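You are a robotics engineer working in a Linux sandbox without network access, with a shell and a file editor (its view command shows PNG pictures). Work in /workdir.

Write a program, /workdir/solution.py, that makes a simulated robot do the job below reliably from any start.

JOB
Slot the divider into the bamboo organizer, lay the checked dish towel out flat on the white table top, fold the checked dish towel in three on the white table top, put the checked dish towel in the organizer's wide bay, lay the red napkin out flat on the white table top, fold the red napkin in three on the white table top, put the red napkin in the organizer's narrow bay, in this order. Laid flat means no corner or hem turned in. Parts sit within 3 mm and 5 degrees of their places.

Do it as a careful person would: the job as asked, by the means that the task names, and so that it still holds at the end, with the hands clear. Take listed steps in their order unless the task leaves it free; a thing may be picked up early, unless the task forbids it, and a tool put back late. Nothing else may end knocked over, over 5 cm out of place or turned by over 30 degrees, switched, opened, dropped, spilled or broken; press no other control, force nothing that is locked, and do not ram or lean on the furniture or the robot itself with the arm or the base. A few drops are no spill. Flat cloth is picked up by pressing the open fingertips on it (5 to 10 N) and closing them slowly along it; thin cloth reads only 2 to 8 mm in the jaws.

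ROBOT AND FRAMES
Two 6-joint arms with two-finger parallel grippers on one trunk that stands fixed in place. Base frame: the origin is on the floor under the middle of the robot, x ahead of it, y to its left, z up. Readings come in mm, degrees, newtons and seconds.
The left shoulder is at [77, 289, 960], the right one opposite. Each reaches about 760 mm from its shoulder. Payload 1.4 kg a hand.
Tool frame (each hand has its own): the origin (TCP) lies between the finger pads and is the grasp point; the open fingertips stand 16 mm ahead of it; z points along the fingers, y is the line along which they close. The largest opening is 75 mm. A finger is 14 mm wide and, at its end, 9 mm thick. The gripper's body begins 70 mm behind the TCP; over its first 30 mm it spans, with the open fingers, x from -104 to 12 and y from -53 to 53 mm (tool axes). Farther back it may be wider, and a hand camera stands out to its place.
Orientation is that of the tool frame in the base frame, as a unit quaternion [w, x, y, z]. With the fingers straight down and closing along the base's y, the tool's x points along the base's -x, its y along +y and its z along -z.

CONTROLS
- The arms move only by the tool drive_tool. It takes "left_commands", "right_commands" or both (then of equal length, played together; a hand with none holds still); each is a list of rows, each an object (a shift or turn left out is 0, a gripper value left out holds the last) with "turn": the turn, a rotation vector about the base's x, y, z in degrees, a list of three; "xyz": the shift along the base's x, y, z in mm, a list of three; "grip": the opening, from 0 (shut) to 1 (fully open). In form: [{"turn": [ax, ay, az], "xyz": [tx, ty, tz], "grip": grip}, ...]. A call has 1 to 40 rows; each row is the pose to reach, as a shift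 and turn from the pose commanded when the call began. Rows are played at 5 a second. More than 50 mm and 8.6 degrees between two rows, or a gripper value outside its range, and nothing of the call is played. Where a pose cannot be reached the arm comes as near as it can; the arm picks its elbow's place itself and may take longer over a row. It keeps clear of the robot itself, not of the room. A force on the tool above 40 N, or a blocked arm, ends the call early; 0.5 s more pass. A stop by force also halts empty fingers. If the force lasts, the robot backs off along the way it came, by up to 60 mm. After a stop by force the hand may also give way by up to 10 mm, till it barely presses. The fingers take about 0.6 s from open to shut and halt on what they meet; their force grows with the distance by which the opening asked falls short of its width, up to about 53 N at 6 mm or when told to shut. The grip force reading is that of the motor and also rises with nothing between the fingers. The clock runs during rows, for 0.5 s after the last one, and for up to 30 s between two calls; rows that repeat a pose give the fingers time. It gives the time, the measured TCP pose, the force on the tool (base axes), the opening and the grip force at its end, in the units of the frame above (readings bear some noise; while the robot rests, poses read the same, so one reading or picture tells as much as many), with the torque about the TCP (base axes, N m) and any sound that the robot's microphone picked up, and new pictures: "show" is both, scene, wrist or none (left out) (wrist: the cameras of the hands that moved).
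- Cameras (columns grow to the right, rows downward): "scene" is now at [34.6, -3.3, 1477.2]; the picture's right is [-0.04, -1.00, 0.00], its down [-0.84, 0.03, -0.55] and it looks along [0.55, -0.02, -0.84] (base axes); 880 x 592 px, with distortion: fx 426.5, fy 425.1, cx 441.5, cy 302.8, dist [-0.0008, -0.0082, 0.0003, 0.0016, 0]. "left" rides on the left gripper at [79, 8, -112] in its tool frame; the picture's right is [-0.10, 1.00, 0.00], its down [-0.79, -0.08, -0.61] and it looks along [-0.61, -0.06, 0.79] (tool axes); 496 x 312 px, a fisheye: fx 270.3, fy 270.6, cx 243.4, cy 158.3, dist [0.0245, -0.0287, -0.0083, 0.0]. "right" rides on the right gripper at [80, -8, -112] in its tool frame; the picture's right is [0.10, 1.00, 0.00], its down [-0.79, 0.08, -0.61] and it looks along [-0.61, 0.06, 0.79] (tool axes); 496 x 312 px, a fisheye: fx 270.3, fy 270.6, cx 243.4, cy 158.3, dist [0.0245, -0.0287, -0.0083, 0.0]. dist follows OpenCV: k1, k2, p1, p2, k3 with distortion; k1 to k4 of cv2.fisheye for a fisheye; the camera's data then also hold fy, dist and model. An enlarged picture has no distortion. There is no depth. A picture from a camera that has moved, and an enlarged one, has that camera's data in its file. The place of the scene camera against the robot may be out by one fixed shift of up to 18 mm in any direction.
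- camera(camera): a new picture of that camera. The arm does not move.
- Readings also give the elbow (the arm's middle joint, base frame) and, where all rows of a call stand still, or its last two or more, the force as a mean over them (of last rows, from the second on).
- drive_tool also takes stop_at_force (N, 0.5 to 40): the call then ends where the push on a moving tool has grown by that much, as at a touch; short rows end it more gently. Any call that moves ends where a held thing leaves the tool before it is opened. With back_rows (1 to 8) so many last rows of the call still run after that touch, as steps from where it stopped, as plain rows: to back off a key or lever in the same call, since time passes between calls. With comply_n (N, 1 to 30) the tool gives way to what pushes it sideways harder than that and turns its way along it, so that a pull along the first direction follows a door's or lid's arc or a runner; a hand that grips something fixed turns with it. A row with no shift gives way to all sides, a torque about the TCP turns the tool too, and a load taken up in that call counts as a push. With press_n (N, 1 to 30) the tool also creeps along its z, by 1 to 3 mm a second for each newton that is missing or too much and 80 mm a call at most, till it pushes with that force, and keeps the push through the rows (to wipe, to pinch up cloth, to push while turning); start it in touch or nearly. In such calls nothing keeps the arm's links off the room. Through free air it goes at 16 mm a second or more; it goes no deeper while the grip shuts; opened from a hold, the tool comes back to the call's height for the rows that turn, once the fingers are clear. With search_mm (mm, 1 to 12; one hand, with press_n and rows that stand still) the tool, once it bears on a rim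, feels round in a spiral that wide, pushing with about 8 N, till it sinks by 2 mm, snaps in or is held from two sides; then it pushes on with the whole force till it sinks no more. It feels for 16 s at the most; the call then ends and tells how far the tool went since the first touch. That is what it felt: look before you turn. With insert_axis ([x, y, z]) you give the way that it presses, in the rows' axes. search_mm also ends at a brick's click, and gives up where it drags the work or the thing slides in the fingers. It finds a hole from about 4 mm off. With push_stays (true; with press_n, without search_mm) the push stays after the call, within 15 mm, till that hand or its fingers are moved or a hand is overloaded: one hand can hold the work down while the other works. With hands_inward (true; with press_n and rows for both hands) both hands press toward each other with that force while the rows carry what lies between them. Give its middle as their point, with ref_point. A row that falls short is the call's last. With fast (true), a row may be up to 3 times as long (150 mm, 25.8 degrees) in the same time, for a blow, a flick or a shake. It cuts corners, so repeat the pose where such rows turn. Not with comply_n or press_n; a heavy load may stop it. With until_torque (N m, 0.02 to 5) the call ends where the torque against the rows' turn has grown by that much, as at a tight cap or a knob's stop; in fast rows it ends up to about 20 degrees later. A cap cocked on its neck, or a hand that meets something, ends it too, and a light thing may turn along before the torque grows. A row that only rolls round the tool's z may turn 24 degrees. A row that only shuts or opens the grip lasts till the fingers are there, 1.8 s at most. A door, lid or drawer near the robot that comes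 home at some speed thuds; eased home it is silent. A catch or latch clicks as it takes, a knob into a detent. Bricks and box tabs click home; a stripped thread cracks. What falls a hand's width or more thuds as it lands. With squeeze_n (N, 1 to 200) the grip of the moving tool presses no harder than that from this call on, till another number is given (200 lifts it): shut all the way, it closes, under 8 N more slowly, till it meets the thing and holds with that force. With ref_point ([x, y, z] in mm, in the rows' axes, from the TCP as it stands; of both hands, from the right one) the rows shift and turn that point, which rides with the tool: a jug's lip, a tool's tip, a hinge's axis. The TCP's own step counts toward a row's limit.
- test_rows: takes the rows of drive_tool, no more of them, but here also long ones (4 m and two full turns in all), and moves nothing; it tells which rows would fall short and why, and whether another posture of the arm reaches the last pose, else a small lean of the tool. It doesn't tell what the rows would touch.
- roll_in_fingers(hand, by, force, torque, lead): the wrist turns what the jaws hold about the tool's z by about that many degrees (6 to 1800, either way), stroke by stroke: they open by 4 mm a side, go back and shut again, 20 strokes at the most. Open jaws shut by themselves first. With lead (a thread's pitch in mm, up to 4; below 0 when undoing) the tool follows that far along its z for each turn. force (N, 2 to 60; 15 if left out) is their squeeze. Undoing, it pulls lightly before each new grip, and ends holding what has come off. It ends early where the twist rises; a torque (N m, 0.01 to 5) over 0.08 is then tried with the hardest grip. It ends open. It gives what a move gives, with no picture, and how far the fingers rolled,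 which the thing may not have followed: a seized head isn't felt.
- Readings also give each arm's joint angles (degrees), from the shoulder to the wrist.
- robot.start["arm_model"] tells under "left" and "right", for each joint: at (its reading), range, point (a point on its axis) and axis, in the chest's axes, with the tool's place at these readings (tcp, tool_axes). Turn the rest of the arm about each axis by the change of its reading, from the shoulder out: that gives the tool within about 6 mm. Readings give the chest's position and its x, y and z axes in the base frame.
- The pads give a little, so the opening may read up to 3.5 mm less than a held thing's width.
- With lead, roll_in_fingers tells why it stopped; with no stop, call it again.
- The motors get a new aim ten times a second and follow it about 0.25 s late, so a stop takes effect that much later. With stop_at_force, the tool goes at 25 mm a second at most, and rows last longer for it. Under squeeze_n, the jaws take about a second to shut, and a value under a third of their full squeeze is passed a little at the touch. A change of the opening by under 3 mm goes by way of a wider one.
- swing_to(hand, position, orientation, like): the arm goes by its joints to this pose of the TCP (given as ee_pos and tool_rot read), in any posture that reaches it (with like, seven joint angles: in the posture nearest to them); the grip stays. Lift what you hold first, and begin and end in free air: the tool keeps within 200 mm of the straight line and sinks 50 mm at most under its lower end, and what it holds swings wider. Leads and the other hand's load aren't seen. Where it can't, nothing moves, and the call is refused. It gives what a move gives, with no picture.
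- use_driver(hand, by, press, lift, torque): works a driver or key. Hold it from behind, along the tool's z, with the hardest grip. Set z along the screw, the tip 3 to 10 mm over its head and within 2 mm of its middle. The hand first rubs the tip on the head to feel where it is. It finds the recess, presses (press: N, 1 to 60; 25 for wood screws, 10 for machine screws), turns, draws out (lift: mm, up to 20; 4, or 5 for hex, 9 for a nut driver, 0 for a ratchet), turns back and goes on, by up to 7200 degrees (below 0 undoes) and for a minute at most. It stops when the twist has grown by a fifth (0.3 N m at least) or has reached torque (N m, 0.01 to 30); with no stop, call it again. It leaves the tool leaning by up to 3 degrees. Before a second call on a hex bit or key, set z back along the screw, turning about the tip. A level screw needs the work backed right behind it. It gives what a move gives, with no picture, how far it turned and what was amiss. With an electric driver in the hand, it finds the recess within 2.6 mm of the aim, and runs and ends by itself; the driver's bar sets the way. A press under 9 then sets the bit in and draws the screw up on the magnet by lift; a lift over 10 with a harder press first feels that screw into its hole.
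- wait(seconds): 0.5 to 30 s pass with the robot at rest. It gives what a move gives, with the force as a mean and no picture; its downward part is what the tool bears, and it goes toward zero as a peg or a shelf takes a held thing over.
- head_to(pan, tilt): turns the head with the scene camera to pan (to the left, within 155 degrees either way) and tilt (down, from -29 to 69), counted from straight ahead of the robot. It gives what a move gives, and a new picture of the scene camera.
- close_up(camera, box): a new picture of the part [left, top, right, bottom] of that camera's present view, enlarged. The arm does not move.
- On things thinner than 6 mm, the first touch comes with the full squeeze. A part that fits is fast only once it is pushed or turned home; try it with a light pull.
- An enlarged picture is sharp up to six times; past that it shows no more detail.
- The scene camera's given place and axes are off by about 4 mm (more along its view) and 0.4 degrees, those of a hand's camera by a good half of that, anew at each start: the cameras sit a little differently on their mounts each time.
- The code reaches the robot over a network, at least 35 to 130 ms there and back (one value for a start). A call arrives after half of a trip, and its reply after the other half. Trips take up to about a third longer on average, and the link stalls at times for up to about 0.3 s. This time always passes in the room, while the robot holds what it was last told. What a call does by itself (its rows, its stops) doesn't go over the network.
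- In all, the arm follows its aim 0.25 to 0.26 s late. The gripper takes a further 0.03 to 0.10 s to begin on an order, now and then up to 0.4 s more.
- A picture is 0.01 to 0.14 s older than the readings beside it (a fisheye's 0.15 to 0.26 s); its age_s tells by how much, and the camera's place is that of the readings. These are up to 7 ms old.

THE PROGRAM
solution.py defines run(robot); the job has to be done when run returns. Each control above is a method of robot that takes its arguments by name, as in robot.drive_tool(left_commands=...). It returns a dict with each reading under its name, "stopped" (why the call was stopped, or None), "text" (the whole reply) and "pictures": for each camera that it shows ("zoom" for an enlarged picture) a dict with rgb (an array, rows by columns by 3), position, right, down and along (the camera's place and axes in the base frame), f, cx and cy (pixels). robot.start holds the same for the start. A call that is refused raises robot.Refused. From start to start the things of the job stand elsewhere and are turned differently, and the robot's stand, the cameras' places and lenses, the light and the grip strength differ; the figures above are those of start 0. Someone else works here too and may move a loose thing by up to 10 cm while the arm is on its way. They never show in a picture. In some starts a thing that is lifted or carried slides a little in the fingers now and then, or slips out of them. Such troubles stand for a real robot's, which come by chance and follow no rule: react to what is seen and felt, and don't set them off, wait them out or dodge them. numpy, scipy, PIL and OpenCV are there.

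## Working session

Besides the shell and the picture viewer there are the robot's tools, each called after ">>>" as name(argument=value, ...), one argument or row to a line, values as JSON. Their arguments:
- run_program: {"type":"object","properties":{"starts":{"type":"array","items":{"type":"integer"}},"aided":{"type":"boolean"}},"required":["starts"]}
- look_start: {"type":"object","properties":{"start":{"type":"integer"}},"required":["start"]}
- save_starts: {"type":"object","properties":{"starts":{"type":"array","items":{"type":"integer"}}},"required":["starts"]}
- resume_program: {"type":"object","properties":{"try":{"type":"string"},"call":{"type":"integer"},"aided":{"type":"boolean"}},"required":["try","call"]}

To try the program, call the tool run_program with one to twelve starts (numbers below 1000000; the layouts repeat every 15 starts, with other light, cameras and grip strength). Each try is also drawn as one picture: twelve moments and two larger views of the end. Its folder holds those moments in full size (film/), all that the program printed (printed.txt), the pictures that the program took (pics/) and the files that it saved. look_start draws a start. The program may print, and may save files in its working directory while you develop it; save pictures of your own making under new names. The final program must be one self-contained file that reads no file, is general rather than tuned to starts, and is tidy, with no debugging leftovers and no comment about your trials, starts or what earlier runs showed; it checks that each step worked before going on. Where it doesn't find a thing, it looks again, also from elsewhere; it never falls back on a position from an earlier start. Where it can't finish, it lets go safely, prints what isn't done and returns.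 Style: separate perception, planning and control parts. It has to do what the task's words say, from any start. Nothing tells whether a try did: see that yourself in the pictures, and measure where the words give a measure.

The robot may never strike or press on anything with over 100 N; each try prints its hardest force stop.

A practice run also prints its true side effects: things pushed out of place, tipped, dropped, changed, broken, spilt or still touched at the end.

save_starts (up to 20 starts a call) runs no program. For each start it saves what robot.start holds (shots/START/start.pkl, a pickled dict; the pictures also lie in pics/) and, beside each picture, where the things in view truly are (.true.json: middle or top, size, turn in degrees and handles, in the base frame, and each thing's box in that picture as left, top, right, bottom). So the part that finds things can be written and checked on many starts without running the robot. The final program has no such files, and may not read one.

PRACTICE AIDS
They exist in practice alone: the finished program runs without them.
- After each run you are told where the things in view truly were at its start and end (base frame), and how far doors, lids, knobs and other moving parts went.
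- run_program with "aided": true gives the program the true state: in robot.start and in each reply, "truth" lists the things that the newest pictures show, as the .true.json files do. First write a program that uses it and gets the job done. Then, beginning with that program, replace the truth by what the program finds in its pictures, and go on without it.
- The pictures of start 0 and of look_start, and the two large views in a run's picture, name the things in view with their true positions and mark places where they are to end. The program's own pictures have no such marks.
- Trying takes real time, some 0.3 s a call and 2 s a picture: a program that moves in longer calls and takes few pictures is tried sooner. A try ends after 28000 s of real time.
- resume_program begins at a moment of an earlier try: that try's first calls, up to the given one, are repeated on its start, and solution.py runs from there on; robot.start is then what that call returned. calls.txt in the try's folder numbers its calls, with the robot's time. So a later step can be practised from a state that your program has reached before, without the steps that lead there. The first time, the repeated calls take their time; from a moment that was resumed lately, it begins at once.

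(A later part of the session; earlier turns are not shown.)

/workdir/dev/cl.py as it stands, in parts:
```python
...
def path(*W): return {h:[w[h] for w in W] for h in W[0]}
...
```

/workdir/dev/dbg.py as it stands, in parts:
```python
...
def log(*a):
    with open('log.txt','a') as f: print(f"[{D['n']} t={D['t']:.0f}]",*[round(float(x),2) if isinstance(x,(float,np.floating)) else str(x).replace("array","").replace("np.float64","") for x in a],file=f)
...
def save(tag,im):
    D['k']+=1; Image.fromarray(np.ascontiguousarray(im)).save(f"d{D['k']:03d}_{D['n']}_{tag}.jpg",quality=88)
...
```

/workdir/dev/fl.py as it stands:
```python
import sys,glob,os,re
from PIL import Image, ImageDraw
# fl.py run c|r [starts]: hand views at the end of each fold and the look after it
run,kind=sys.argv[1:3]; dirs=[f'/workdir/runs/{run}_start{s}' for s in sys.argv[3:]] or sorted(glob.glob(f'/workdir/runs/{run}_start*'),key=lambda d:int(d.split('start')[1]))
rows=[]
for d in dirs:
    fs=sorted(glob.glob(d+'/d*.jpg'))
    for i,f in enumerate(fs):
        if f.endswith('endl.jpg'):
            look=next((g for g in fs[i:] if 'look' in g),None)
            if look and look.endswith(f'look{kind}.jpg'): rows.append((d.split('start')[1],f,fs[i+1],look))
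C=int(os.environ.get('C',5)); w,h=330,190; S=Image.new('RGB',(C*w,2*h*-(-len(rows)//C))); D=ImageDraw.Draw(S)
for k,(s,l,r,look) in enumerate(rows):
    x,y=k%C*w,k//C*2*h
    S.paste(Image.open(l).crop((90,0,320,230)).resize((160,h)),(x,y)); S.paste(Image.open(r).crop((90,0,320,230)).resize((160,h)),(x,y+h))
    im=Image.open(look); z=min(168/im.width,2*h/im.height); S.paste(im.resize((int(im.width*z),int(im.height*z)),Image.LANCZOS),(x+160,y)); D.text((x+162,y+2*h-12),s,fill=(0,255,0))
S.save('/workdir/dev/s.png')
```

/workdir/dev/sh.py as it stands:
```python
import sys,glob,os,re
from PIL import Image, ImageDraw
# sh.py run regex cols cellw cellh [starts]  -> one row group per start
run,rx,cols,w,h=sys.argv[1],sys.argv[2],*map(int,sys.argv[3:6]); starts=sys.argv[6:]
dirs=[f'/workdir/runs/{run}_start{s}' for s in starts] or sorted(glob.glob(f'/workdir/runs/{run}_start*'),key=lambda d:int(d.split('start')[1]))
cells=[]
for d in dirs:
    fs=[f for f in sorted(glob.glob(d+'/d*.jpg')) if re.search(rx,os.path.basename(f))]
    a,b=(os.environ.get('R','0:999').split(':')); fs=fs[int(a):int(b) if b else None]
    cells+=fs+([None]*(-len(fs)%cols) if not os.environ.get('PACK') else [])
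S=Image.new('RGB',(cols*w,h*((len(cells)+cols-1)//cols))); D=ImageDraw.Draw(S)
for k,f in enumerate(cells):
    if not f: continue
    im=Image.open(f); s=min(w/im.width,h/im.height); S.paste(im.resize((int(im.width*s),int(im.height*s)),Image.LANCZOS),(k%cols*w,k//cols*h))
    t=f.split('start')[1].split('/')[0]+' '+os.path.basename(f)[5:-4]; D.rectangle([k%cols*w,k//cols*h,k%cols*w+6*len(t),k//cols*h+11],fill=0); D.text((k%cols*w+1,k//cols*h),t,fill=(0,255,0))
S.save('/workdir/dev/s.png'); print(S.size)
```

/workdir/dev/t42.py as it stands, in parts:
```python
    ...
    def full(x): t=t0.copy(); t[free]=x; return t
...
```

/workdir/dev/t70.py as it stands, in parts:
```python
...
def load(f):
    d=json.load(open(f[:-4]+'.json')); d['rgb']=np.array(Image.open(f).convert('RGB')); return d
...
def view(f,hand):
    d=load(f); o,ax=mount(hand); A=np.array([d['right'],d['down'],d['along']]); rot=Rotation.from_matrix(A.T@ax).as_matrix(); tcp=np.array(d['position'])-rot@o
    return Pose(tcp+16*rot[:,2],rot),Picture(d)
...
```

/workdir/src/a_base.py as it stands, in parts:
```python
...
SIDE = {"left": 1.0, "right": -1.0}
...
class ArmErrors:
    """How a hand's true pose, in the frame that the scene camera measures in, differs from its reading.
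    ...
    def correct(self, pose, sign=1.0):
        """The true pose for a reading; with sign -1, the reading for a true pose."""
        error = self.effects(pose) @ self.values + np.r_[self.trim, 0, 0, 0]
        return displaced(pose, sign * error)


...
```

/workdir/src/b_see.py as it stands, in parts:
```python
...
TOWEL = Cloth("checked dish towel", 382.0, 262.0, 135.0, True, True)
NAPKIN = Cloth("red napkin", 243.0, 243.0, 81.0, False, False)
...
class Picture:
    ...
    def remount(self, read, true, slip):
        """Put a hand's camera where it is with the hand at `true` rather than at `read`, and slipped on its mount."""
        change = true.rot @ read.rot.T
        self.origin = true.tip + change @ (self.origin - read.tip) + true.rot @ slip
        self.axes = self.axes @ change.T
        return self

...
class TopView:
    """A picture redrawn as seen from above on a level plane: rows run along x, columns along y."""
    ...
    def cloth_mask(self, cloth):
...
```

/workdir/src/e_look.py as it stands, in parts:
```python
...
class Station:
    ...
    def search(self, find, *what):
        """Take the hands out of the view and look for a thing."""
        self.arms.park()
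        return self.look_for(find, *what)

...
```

```bash
cd /workdir; python3 dev/fl.py 064 c; head -12 runs/064_start4020/log.txt | cut -c1-200; head -12 runs/064_start4020/calls.txt | cut -c1-260
```

```text
[0 t=0] SETBACK drive_tool was refused: 1.0013333333333332 is not a number from 0 to 1
[0 t=0] swing back left
[1 t=2]    ! left hand out of reach, approached as far as the arm can: row 5 (row 5: joint 4 at its end (1 is at the shoulder); short by 12.0 mm and 0.0 degrees)
[2 t=3]    ! left hand out of reach, approached as far as the arm can: row 1 (row 1: joint 4 at its end (1 is at the shoulder); short by 26.0 mm and 0.0 degrees)
[3 t=4]    ! left hand out of reach, approached as far as the arm can: row 1 (row 1: joint 4 at its end (1 is at the shoulder); short by 42.0 mm and 0.0 degrees)
[3 t=4] SETBACK drive_tool was refused: row 1 steps farther than a row can; nothing moved
[4 t=5] swing back right
[5 t=6]    ! right hand out of reach, approached as far as the arm can: row 3 (row 3: joint 4 at its end (1 is at the shoulder); short by 9.0 mm and 0.0 degrees)
[6 t=7]    ! right hand out of reach, approached as far as the arm can: row 1 (row 1: joint 4 at its end (1 is at the shoulder); short by 26.0 mm and 1.0 degrees)
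[7 t=8]    ! right hand out of reach, approached as far as the arm can: row 1 (row 1: joint 4 at its end (1 is at the shoulder); short by 38.0 mm and 1.0 degrees)
[7 t=8] SETBACK drive_tool was refused: row 1 steps farther than a row can; nothing moved
[11 t=11] organizer [ 480.9 -315.1] 0.21 817.16
1 1.8 s drive_tool
2 2.7 s drive_tool
3 3.5 s drive_tool
4 5.1 s swing_to
5 6.4 s drive_tool
6 7.2 s drive_tool
7 8.2 s drive_tool
8 9.8 s swing_to
9 11.0 s head_to
10 11.2 s camera
11 11.4 s close_up
12 11.7 s camera
```

View /workdir/dev/s.png

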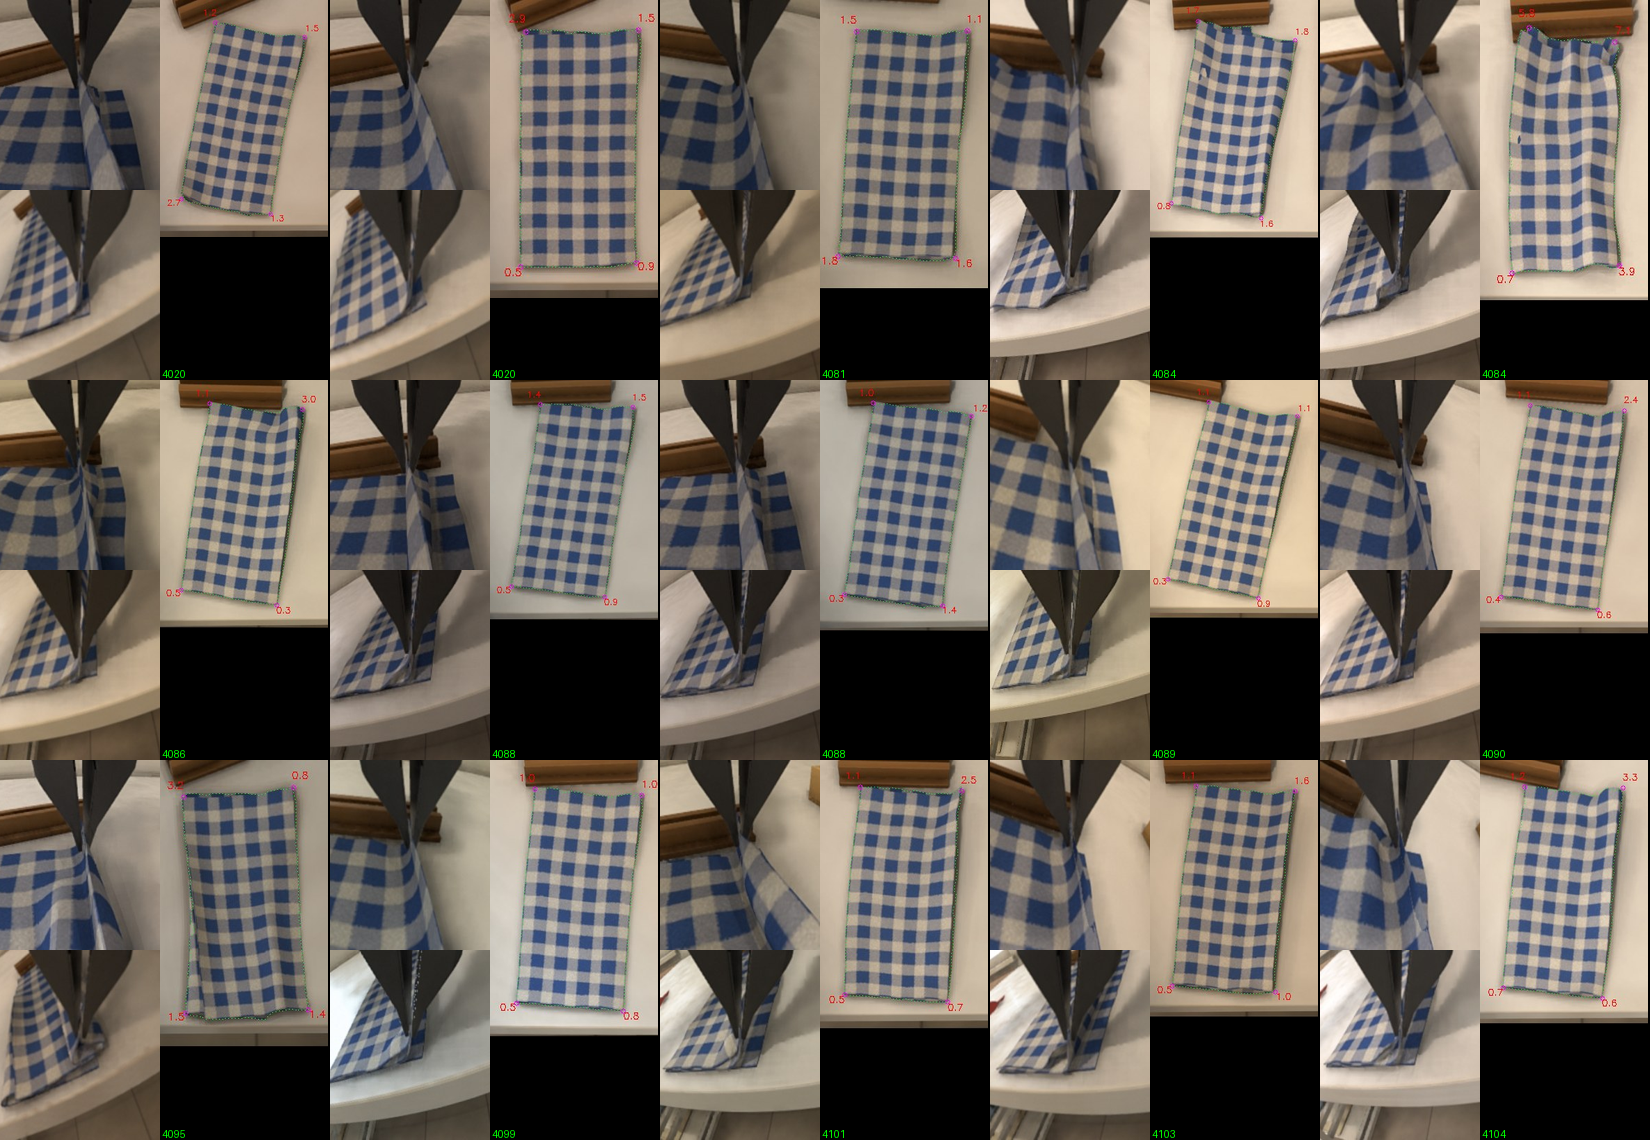

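```bash
cd /workdir; d=runs/064_start4084; ls $d/pics | sed -n 95,125p | tr '\n' ' '; cat $d/pics/$(ls $d/pics | grep left.json | tail -1); ls $d | grep -n '_P'; sed -n 140,156p $d/calls.txt | tr '\n' ';'; cat dev/mock.py | head -30
```

```text
136_scene.json 136_scene.png 137_zoom.json 137_zoom.png 144_left.json 144_left.png 145_right.json 145_right.png 154_scene.json 154_scene.png 155_zoom.json 155_zoom.png 156_scene.json 156_scene.png 161_left.json 161_left.png 162_right.json 162_right.png 167_scene.json 167_scene.png 170_scene.json 170_scene.png 171_left.json 171_left.png 172_right.json 172_right.png 174_left.json 174_left.png 175_right.json 175_right.png 177_scene.json {"position": [424.7, -28.6, 821.5], "right": [0.0293, 0.9992, -0.028], "down": [0.3381, 0.0165, 0.941], "along": [0.9407, -0.037, -0.3373], "f": 270.3, "cx": 243.4, "cy": 158.3, "fy": 270.6, "dist": [0.0245, -0.0287, -0.0083, 0.0], "model": "fisheye", "age_s": 0.223}10:d009_148_Pl.jpg
11:d010_149_Pr.jpg
21:d020_211_Pl.jpg
22:d021_212_Pr.jpg
140 193.1 s camera;141 194.3 s drive_tool;142 195.5 s drive_tool;143 196.8 s drive_tool;144 196.9 s camera;145 204.9 s drive_tool;146 206.3 s drive_tool;147 206.4 s camera;148 206.5 s camera;149 206.6 s camera;150 208.0 s wait;151 208.0 s camera;152 208.1 s camera;153 211.4 s drive_tool;154 211.4 s camera;155 211.6 s camera;156 211.7 s camera;import os,sys,pickle,time,glob,json
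from PIL import Image
src=''.join(open(f'/workdir/src/{n}').read() for n in sorted(os.listdir('/workdir/src')) if n.endswith('.py'))
exec('\n'.join(l for l in src.split('\n') if not l.endswith('# dev')))
np.set_printoptions(precision=1,suppress=True,linewidth=220)
class Mock:
    class Refused(Exception): pass
    def __init__(s):
        s.P={h:PARKED[h] for h in SIDE}; s.open={h:75. for h in SIDE}; s.start=s.reply(); s.bad=[]; s.gap=99; s.rows=0; s.low=None; s.clear=99; s.obs=[]
    def reply(s):
        d=dict(stopped=None,text='',time=0)
        for h,p in s.P.items():
            x,y,z,w=Rotation.from_matrix(p.rot).as_quat(); d.update({h+'_ee_pos':p.tcp,h+'_tool_rot':[w,x,y,z],h+'_wrist_force':[0,0,9],h+'_opening':s.open[h]})
        return d
    def wait(s,seconds): return s.reply()
    def drive_tool(s,left_commands=None,right_commands=None,**o):
        C={h:c for h,c in (('left',left_commands),('right',right_commands)) if c}; O=dict(s.P)
        for i in range(len(next(iter(C.values())))):
            s.rows+=1
            for h,c in C.items():
                rot=Rotation.from_rotvec(c[i]['turn'],degrees=True).as_matrix()@O[h].rot; p=Pose(O[h].tcp+c[i]['xyz']+16*rot[:,2],rot)
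                if norm(p.tcp-s.P[h].tcp)>50 or norm(turn_between(p.rot,s.P[h].rot))>8.6: s.bad.append((h,'step'))
                if joint_room(h,p)<-0.5:
                    f=posture(h,p); s.bad.append((h,p.tip,None if f is None else f[0]))
                s.P[h]=p
                if 'grip' in c[i]: s.open[h]=max(c[i]['grip']*75,1)
                q=s.true(h); s.clear=min(s.clear,clearance(q,s.open[h],s.obs))
            s.gap=min(s.gap,arm_gap({h:s.true(h) for h in SIDE}))
        if 'press_n' in o:
            for h in C: s.P[h]=s.P[h].shifted(UP*(740-s.true(h).tip[2]))
```

```bash
cd /workdir; cat > dev/t74.py <<'E'
# dataset of hand pictures right after each pinch, with the true gather
import sys; sys.argv=sys.argv[:1]
exec(open('dev/t70.py').read())
def order(c):
    c=sorted(c); n,f=sorted(c[:2],key=lambda p:-p[1]),sorted(c[2:],key=lambda p:-p[1]); return np.array([n[0],f[0],n[1],f[1]])
out=[]
for d in sorted(glob.glob('runs/06[2-9]_start*')+glob.glob('runs/07[0-9]_start*')):
    L=open(d+'/log.txt').read().split('\n'); E={}; pics={h:sorted(glob.glob(d+f'/pics/*_{h}.png')) for h in SIDE}; F=None
    for l in L:
        m=re.search(r'cal (\w+) \[(.*?)\]',l)
        if m: E[m[1]]=ArmErrors(m[1]); E[m[1]].values=np.array([float(v) for v in m[2].split()])
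        m=re.search(r'\[(\d+) .*\] C (.) (.) (\{.*)',l)
        if m and m[3]=='F': F=json.loads(m[4])
        if m and m[3]=='P' and F:
            P=json.loads(m[4]); g=(order(P['c'])-order(F['c']))[:,1]; n=int(m[1])
            for k,h in enumerate(SIDE):
                j=glob.glob(d+f'/d*_{n+1+k}_P{h[0]}.jpg')
                if not j: continue
                a=np.array(Image.open(j[0]),float)[::8,::8]
                c=[f for f in pics[h] if n<=int(os.path.basename(f).split('_')[0])<n*1.4+10]
                e=[np.abs(np.array(Image.open(f).convert('RGB'),float)[:230,40:450][::-1,::-1][::8,::8]-a).mean() for f in c]
                if not e or min(e)>4: print('none',d,n); continue
                out.append(dict(f=c[int(np.argmin(e))],hand=h,kind=m[2],L=-g[1-k],R=g[3-k],open=P['open'][k],values=E[h].values,tag=f'{d[-4:]}:{n}{h[0]}'))
pickle.dump(out,open('dev/pinches.pkl','wb')); print(len(out))
E
time python3 dev/t74.py
```

```text
292
real	0m13.014s
user	0m12.248s
sys	0m0.291s
```

```bash
cd /workdir; cat > dev/t75.py <<'E'
import sys; sys.argv=sys.argv[:1]
exec(open('dev/t70.py').read())
S=pickle.load(open('dev/pinches.pkl','rb')); A=np.arange(-130,131,1.0)
for s in S:
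    if s['open']<0.45: continue
    q,p=view(s['f'],s['hand']); e=ArmErrors(s['hand']); e.values=s['values']; t=e.correct(q); p.remount(q,t,np.zeros(3)); cloth=TOWEL if s['kind']=='c' else NAPKIN
    spot=np.floor(t.tip[:2]); v=TopView(p,spot-[60,130],spot+[60,131],t.tip[2]-13); m=v.cloth_mask(cloth); x=v.points[:,0,0]-spot[0]
    X=np.where(m,x[:,None],np.nan)
    import warnings; warnings.simplefilter('ignore')
    s['prof']=np.nanmax(X,0) if s['hand']=='left' else np.nanmin(X,0)
pickle.dump(S,open('dev/pinches2.pkl','wb'))
im=np.full((1000,1600,3),255,np.uint8)
for s in S:
    if 'prof' not in s: continue
    ox,oy=(400 if s['hand']=='left' else 1200),(280 if s['kind']=='c' else 780); G=s['L']+s['R']; lim=56 if s['hand']=='left' else 60
    base=np.nanmedian(s['prof'][(A<-95)&(A>-125)]); col=(255,0,0) if G>lim+4 else (0,150,0) if G<lim-4 else (0,0,255)
    pts=np.c_[ox-3*A,oy-5*(s['prof']-base)]; pts=pts[np.isfinite(pts[:,1])]
    if len(pts): cv2.polylines(im,[pts.astype(np.int32)],False,col,1)
for ox in (400,1200):
  for oy in (280,780):
    for k in range(-1,4): cv2.line(im,(ox-390,oy-50*k),(ox+390,oy-50*k),(0,0,0),1)
    for k in range(-4,5): cv2.line(im,(ox+75*k,oy+50),(ox+75*k,oy+70),(0,0,0),1)
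Image.fromarray(im).save('dev/s.png')
E
time python3 dev/t75.py
```

```text
real	0m7.155s
user	0m7.197s
sys	0m0.096s
```

View /workdir/dev/s.png

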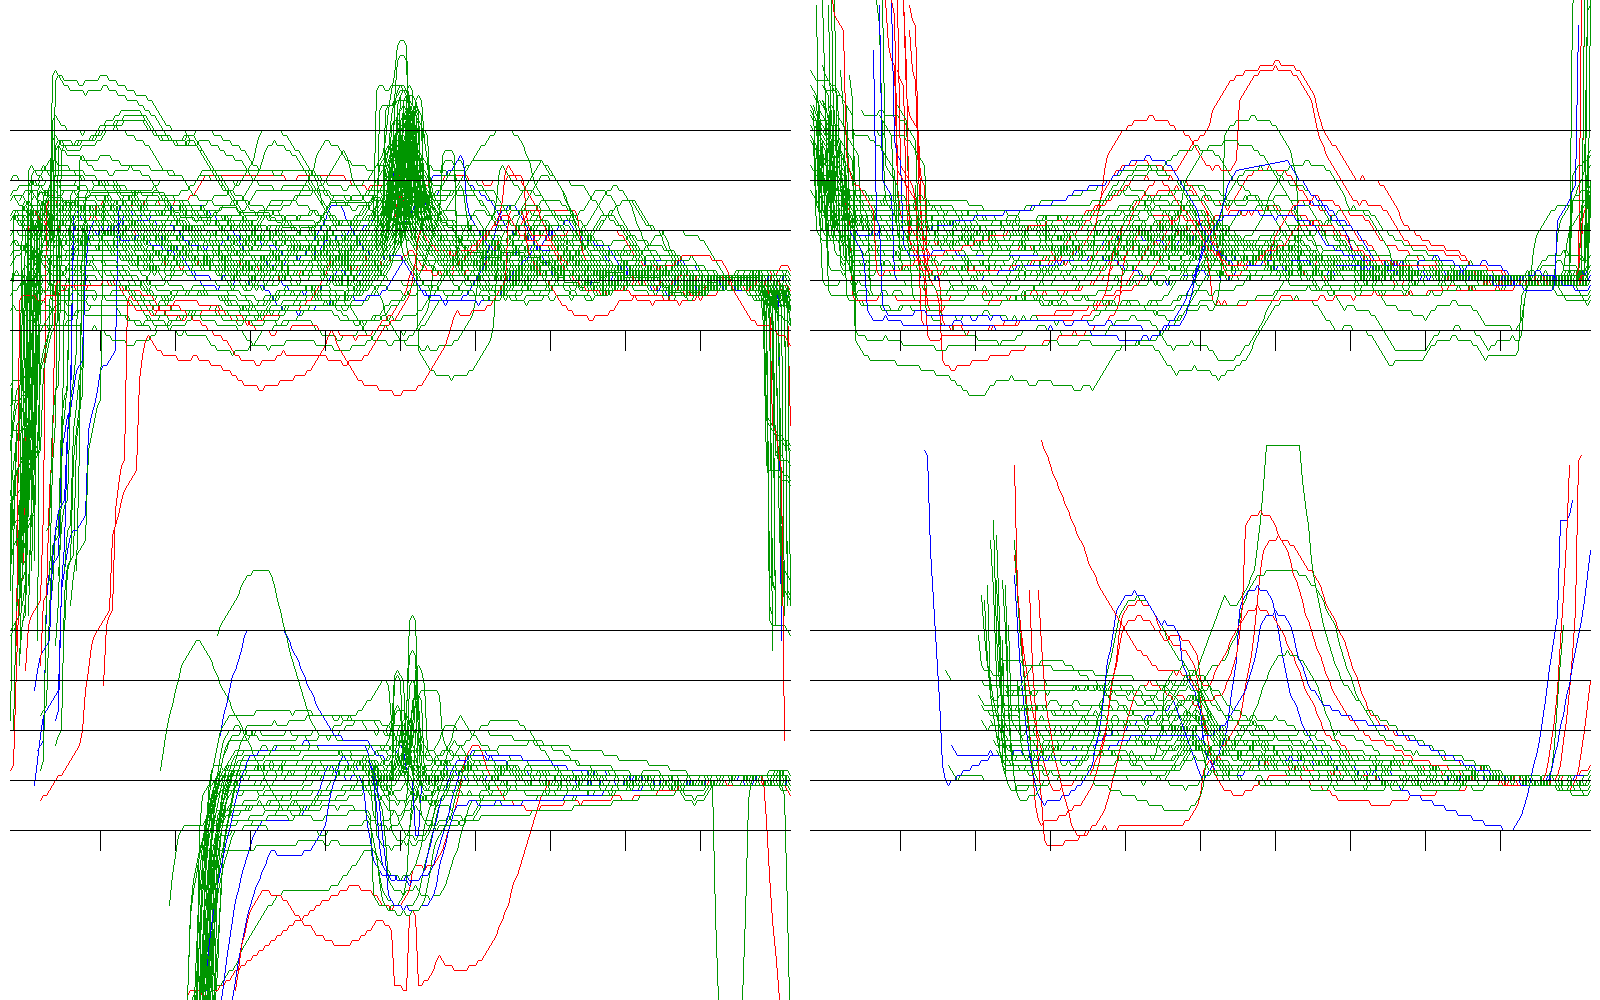

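```bash
cd /workdir; cat > dev/t76.py <<'E'
import pickle,numpy as np,glob,re,json,sys
S=pickle.load(open('dev/pinches2.pkl','rb')); A=np.arange(-130,131,1.0)
def bulge(s):
    p=s['prof']; ok=np.isfinite(p); flap=A[ok].max() if ok.any() else 0; out=[]
    for lo,hi in ((16,min(flap-18,90)),(-100,-16)):
        k=ok&(A>=lo)&(A<=hi)
        if k.sum()<10: out.append(99); continue
        r=p[k]-np.polyval(np.polyfit(A[k],p[k],1),A[k]); out.append(np.ptp(r))
    return out
R={}
for s in S:
    if 'prof' in s: R.setdefault((s['kind'],s['f'].split('/')[1],int(s['tag'][5:-1])),{})[s['hand']]=s
rows=[]
for (k,d,n),v in R.items():
    if d[:3]=='063' or len(v)<2: continue
    res=''
    L=open(f'runs/{d}/log.txt').read().split('\n'); i=next(i for i,l in enumerate(L) if l.startswith(f'[{n} ') and '] C ' in l); top=None
    for l in L[i+1:]:
        if re.search(r'\] C . [FP] ',l): break
        m=re.search(r'\] C . R (\{.*)',l)
        if m: top=json.loads(m[1])['top']
        if top is not None and ' look ' in l: res=f"top {top:.0f} fold {re.search(r'fold (\S+)',l)[1]} {re.findall(r'\[[^]]*\]',l)[2]}"; break
    b=[bulge(v[h]) for h in ('right','left')]
    rows.append((k,np.max(b),f"{k} {d[-4:]}:{n} near {b[0][0]:4.1f} {b[0][1]:4.1f} far {b[1][0]:4.1f} {b[1][1]:4.1f} LR {v['right']['L']} {v['right']['R']} {v['left']['L']} {v['left']['R']} | {res}"))
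for r in sorted(rows): print(r[2])
E
python3 dev/t76.py
```

```text
c 4088:211 near  2.1  1.9 far  4.4  3.4 LR 18 27 24 22 | top 17 fold 8.01 [266.5 132.3]
c 4026:132 near  3.2  2.4 far  4.5  3.1 LR 12 23 13 24 | top 22 fold 11.72 [267.8 134.1]
c 4086:148 near  1.9  2.4 far  4.7  4.2 LR 21 25 20 13 | top 24 fold 10.34 [263.1 133.8]
c 4099:186 near  2.1  2.5 far  4.8  4.6 LR 21 26 23 13 | top 13 fold 6.0 [269.6 134.3]
c 4103:178 near  2.8  4.3 far  4.9  4.1 LR 22 27 25 16 | top 21 fold 8.63 [267.8 132.8]
c 4033:136 near  2.7  2.5 far  4.2  5.0 LR 12 33 14 23 | top 6 fold 4.18 [269.  133.5]
c 4090:153 near  1.9  1.8 far  5.0  4.1 LR 19 27 22 14 | top 20 fold 10.15 [267.8 134.8]
c 4027:148 near  2.5  2.3 far  4.7  5.1 LR 18 29 16 20 | top 7 fold 5.59 [267.1 134. ]
c 4042:136 near  2.5  2.4 far  5.0  5.4 LR 12 32 16 22 | top 7 fold 5.43 [267.  133.1]
c 4048:136 near  2.4  2.6 far  5.7  4.9 LR 14 29 15 20 | top 13 fold 6.79 [268.1 133.5]
c 4104:176 near  2.6  2.0 far  3.8  5.8 LR 24 24 24 18 | top 20 fold 8.07 [265.4 131.5]
c 4020:217 near  1.6  5.1 far  4.8  5.9 LR 24 24 21 21 | top 12 fold 5.99 [270.3 132.7]
c 4089:166 near  1.3  1.7 far  6.2  3.9 LR 19 28 26 16 | top 20 fold 6.98 [267.6 135.2]
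c 4081:145 near  6.5  4.2 far  5.9  4.8 LR 17 28 24 18 | top 16 fold 7.28 [267.9 134.6]
c 4020:154 near  2.1  4.7 far  6.9  6.0 LR 24 26 22 16 | top 25 fold 6.05 [267.  133.2]
c 4035:165 near  4.8  6.4 far  5.7  8.2 LR 43 23 17 24 | top 30 fold 13.19 [271.6 132.5]
c 4088:135 near  1.6  8.2 far  3.9  8.3 LR 20 22 22 18 | 
c 4044:142 near  8.5  5.2 far  4.6  5.2 LR 45 37 12 20 | top 38 fold 19.95 [273.3 109.4]
c 4099:145 near  4.0  1.9 far  5.2  9.1 LR 31 25 22 18 | 
c 4041:180 near  3.7  9.4 far  6.8  4.4 LR 20 32 13 24 | top 19 fold 9.42 [268.8 134.2]
c 4088:281 near  3.2  1.5 far 10.0  4.5 LR 16 26 26 19 | top 7 fold 4.04 [267.6 132.9]
c 4095:144 near  1.6  6.5 far  6.2 10.3 LR 31 27 22 15 | 
c 4043:163 near  2.8  2.3 far 10.6  7.7 LR 13 24 31 25 | top 40 fold 16.35 [268.7 136.3]
c 4095:181 near  2.0 11.4 far  6.1  8.9 LR 29 32 22 14 | top 19 fold 10.78 [269.2 132.9]
c 4084:210 near  3.1 12.0 far  7.3  7.9 LR 21 26 27 38 | top 35 fold 13.32 [271.2 123.8]
c 4029:146 near  3.3  1.6 far  5.4 12.4 LR 17 27 24 17 | top 30 fold 21.87 [277.5 129.6]
c 4084:147 near  2.0  2.4 far  4.6 14.0 LR 19 25 27 38 | top 28 fold 10.37 [269.3 139.7]
c 4028:162 near  2.4  2.6 far  8.5 16.4 LR 14 26 31 18 | top 23 fold 20.63 [282.4 130.8]
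c 4101:170 near  3.7 10.5 far  6.2 33.4 LR 41 25 20 19 | top 21 fold 8.17 [265.9 133.9]
r 4026:244 near  0.0  1.8 far  1.1  1.9 LR 23 23 20 18 | top 4 fold 3.04 [244.5  80. ]
r 4043:292 near  1.5  1.9 far  1.5  1.8 LR 23 23 16 21 | top 21 fold 8.35 [246.   77.9]
r 4095:364 near  1.0  2.0 far  1.0  1.6 LR 26 18 24 20 | top 20 fold 9.49 [246.7  82.2]
r 4101:349 near  1.0  2.1 far  1.3  1.9 LR 22 25 27 19 | top 21 fold 8.33 [244.4  80.8]
r 4044:254 near  1.0  2.1 far  1.2  2.4 LR 24 25 21 20 | top 4 fold 3.6 [245.9  79.4]
r 4088:396 near  1.8  2.4 far  1.8  1.9 LR 17 27 23 21 | top 5 fold 3.81 [245.   79.2]
r 4020:329 near  1.4  1.7 far  2.5  2.3 LR 24 22 23 20 | top 4 fold 3.5 [245.   79.5]
r 4041:326 near  0.0  1.3 far  1.1  2.7 LR 29 17 19 24 | top 23 fold 8.97 [245.8  77. ]
r 4033:239 near  1.0  1.9 far  1.0  2.7 LR 19 24 19 23 | top 4 fold 2.59 [246.8  80.4]
r 4027:259 near  1.1  2.2 far  1.1  2.7 LR 24 21 19 21 | top 23 fold 8.11 [245.   76.4]
r 4099:383 near  1.1  2.9 far  1.4  1.9 LR 20 23 26 15 | top 22 fold 10.83 [248.1  81.1]
r 4035:276 near  1.6  1.5 far  1.3  2.9 LR 23 23 23 19 | top 26 fold 12.63 [237.8  83.2]
r 4095:297 near  2.0  2.9 far  1.0  1.7 LR 21 22 27 20 | top 6 fold 2.67 [245.5  80.3]
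r 4104:396 near  1.1  2.2 far  1.3  3.0 LR 21 23 25 21 | top 5 fold 3.63 [245.5  79.4]
r 4042:238 near  1.6  2.0 far  1.2  3.0 LR 18 26 19 22 | top 21 fold 7.77 [246.2  79.7]
r 4029:291 near  2.0  1.6 far  2.2  3.0 LR 26 20 21 24 | top 25 fold 2.61 [247.5  82.6]
r 4101:286 near  1.3  2.1 far  1.3  3.1 LR 21 25 25 18 | top 4 fold 4.3 [244.4  78.7]
r 4104:319 near  1.0  1.6 far  1.1  3.1 LR 21 21 26 18 | top 4 fold 4.39 [244.7  78.6]
r 4103:294 near  1.0  3.2 far  1.2  1.5 LR 19 26 26 16 | top 5 fold 2.24 [245.7  80.8]
r 4048:237 near  1.6  3.6 far  1.0  1.9 LR 16 27 22 21 | top 4 fold 3.25 [245.5  79.7]
r 4099:318 near  1.4  3.8 far  1.8  6.7 LR 22 25 27 15 | top 4 fold 1.21 [247.9  82.1]
```

```bash
cd /workdir; python3 dev/fl.py 062 r; cp dev/s.png dev/s1.png; python3 dev/fl.py 064 r 4095 4099 4101; python3 -c "
from PIL import Image
a,b=Image.open('dev/s1.png'),Image.open('dev/s.png'); S=Image.new('RGB',(a.width,a.height+b.height)); S.paste(a,(0,0)); S.paste(b,(0,a.height)); S.save('dev/s.png')"
```

```text
(no output)
```

View /workdir/dev/s.png

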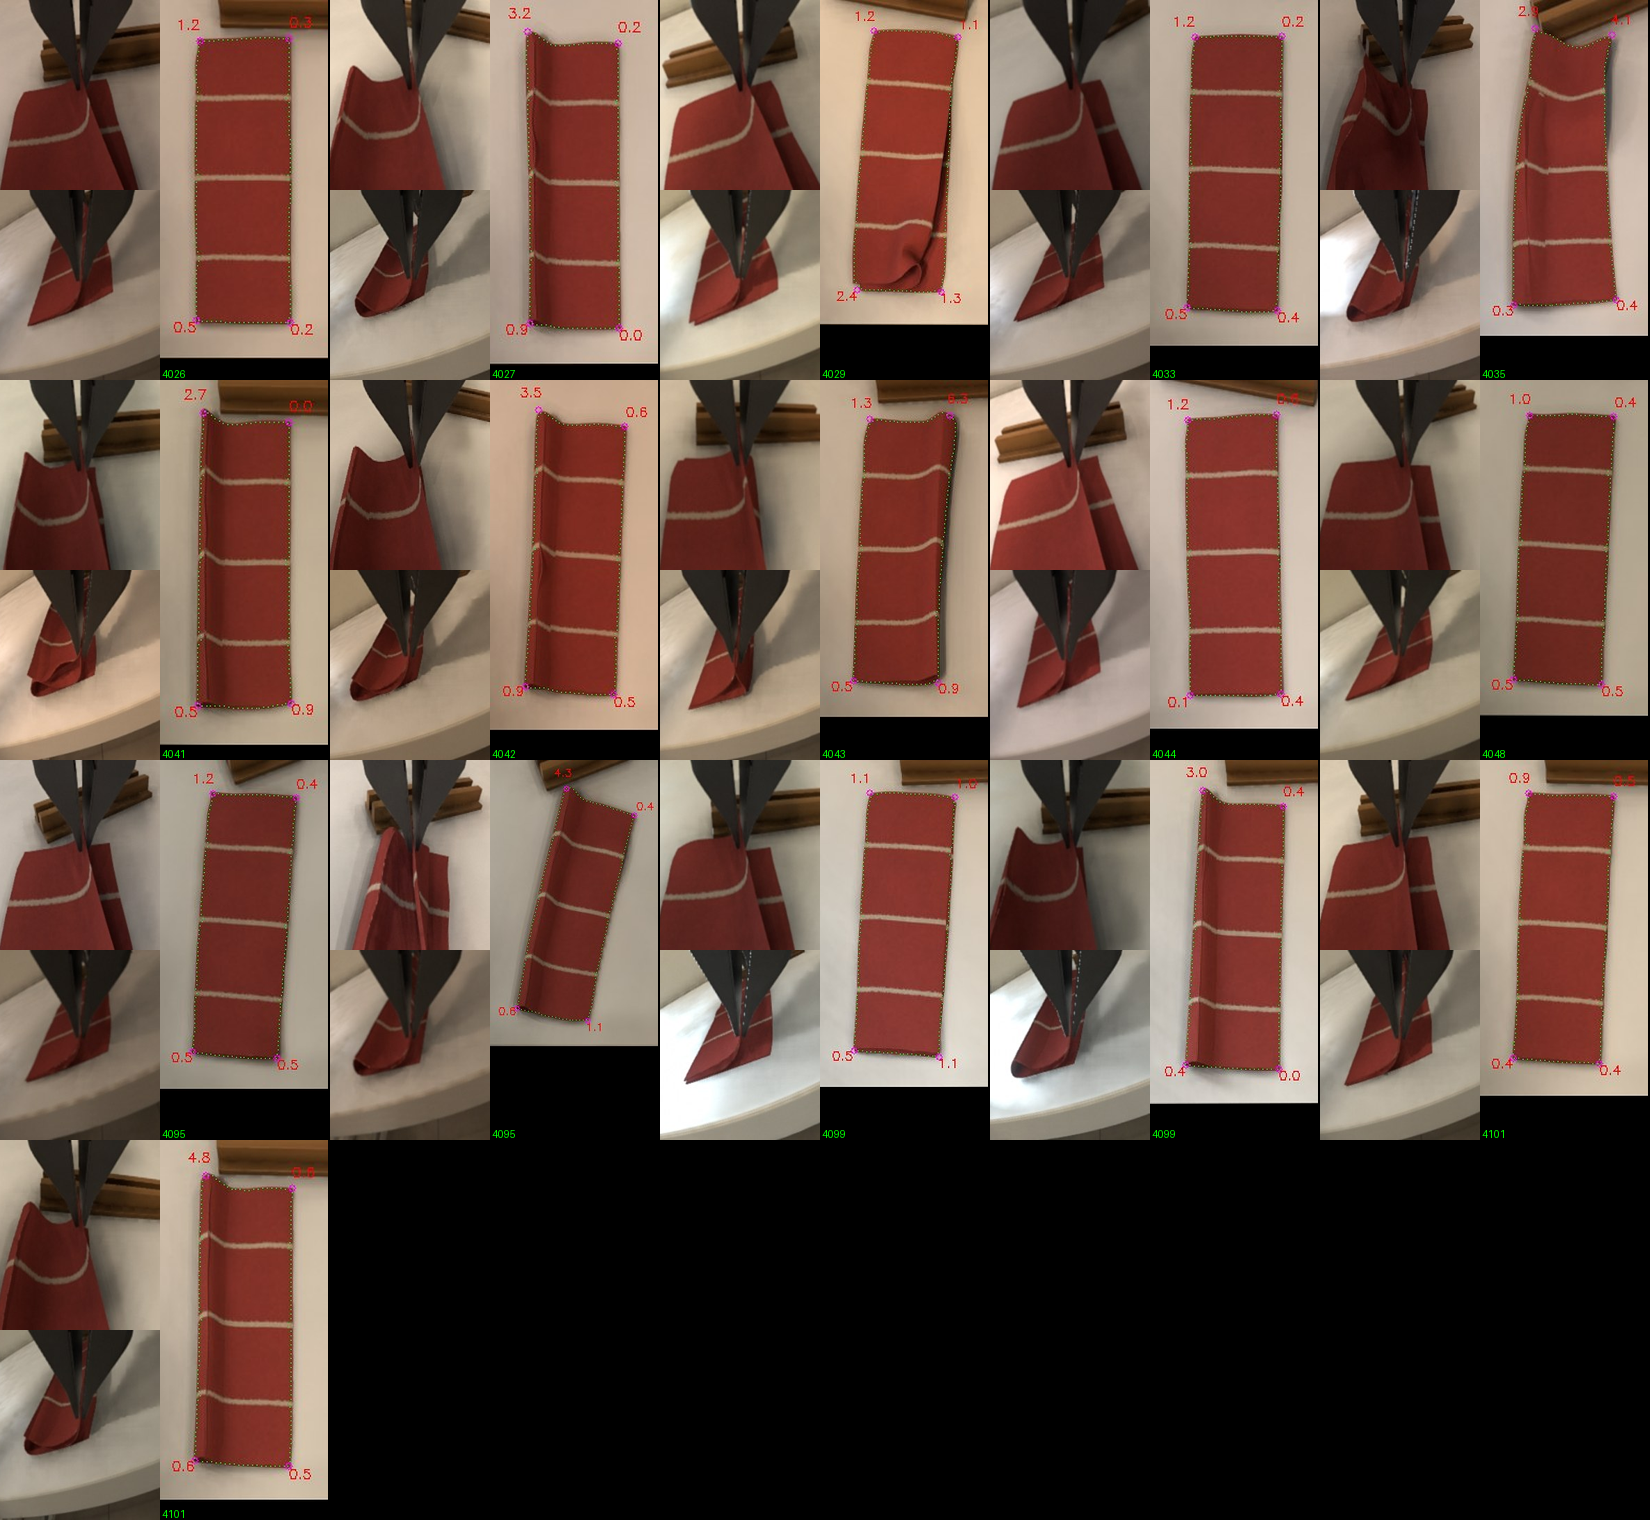

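```bash
cd /workdir; grep -n -B7 -A6 'near the other' runs/064_start4088/log.txt | cut -c1-330 | head -30; grep -B4 -A1 'near the other' runs/064_start4103/log.txt | cut -c1-260 | head -12; grep -c 'near the other' runs/06[234]*/log.txt runs/059*/log.txt runs/055*/log.txt | grep -v ':0'; R=0:2 python3 dev/sh.py 064 '_P[lr]' 2 410 230 4088; ls runs/064_start4088/pics | sed -n 85,110p | tr '\n' ' '
```

```text
44-[127 t=179] match left [2. 1.] 0.99 z -0.82 off [ 0.  -2.5]
45-[128 t=179] match right [-3.  5.] 0.95 z -5.48 off [ 1.6 -4.4]
46-[132 t=183] C c L {"c": [[-125, 130, 1], [141, 122, 5], [-127, -255, 1], [139, -257, 1]], "tips": [[121, -13, 3], [-115, -7, 2]], "open": [55.9, 56.0], "top": 5.0, "tq": [[-0.03, 0.07, 0.02], [0.17, -0.04, -0.01]], "f": [[-0.8, 0.4, 8.4], [-1.4, -3.7, 7.3]], "roll": [-0.1, 0.4]}
47-[135 t=192] C c P {"c": [[-125, 110, 1], [140, 100, 5], [-126, -233, 1], [141, -239, 1]], "tips": [[122, -11, 6], [-112, -5, 7]], "open": [2.2, 2.8], "top": 22.0, "tq": [[-0.05, -0.04, 0.02], [0.02, -0.02, 0.01]], "f": [[4.6, -1.5, -1.6], [-0.3, -2.5, 0.2]], "roll": [-0.1, 0.2]}
48-[137 t=192] pinched {'left': 2.2, 'right': 2.8}
49-[140 t=194] flaps 110.61 111.64
50-[141 t=196]    ! right hand out of reach, approached as far as the arm can: row 9 (row 9: the arm would meet the other arm; short by 3.0 mm and 0.0 degrees)
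51:[142 t=197]    ! stopped in row 1 (left hand): the arm was blocked (arm near the other arm); the commanded pose is now the measured one
52:[142 t=197] SETBACK stopped in row 1 (left hand): the arm was blocked (arm near the other arm); the commanded pose is now the measured one
53-[147 t=205] look che cover 0.53 c [431.8  54.6] [267.  198.1] yaw -1.9 slack inf fold 68.77 | true [[299, 158, 742], [303, -46, 741], [569, -46, 741], [561, 152, 743]] 775.0
54-[147 t=205] slide {'left': (([315.3, 137.9]), ([555. , 239.6])), 'right': (([552.3, -25.2]), ([ 314.1, -116.9]))}
55-[152 t=214] match left [0. 0.] 0.75 z -1.64 off [0.4 1.8]
56-[153 t=214] match right [-1.  1.] 0.98 z -1.22 off [ 1.2 -2. ]
57-[158 t=223] look che cover 0.68 c [415.2  48.9] [303.3 208.3] yaw 18.9 slack inf fold 85.77 | true [[259, 98, 709], [327, -142, 741], [575, 54, 752], [563, 250, 741]] 773.0
58-[158 t=223] slide {'right': (([562.4,  54.2]), ([562.4,  54.2]))}
[424 t=606] slide {'left': (([519.5, 102.2]), ([551.8,  -3.2])), 'right': (([311.2,  27.2]), ([334. , 206.7]))}
[429 t=615] match left [3. 2.] 0.97 z -2.17 off [-3.5 -2.6]
[430 t=615] match right [0. 3.] 0.98 z -4.6 off [ 0.1 -3.1]
[436 t=625]    ! right hand out of reach, approached as far as the arm can: row 2 (row 2: the arm would meet the other arm; short by 5.0 mm and 0.0 degrees)
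[436 t=625]    ! stopped in row 3 (left hand): the arm was blocked (arm near the other arm); the commanded pose is now the measured one
[436 t=625] SETBACK stopped in row 3 (left hand): the arm was blocked (arm near the other arm); the commanded pose is now the measured one
[436 t=625] in fold
--
    self.move({hand: [self.pose(hand).shifted(shift)] for hand, shift in shifts.items()}, speed, **options)
    ~~~~~~~~~^^^^^^^^^^^^^^^^^^^^^^^^^^^^^^^^^^^^^^^^^^^^^^^^^^^^^^^^^^^^^^^^^^^^^^^^^^^^^^^^^^^^^^^^^^^^^^
  File "solution.py", line 1296, in move
    raise Setback(stopped)
runs/064_start4088/log.txt:2
runs/064_start4103/log.txt:3
runs/055_start3020/log.txt:2
(820, 230)
109_right.json 109_right.png 114_scene.json 114_scene.png 115_zoom.json 115_zoom.png 121_left.json 121_left.png 122_right.json 122_right.png 127_scene.json 127_scene.png 128_zoom.json 128_zoom.png 135_left.json 135_left.png 136_right.json 136_right.png 141_scene.json 141_scene.png 142_zoom.json 142_zoom.png 143_scene.json 143_scene.png 148_left.json 148_left.png 
```

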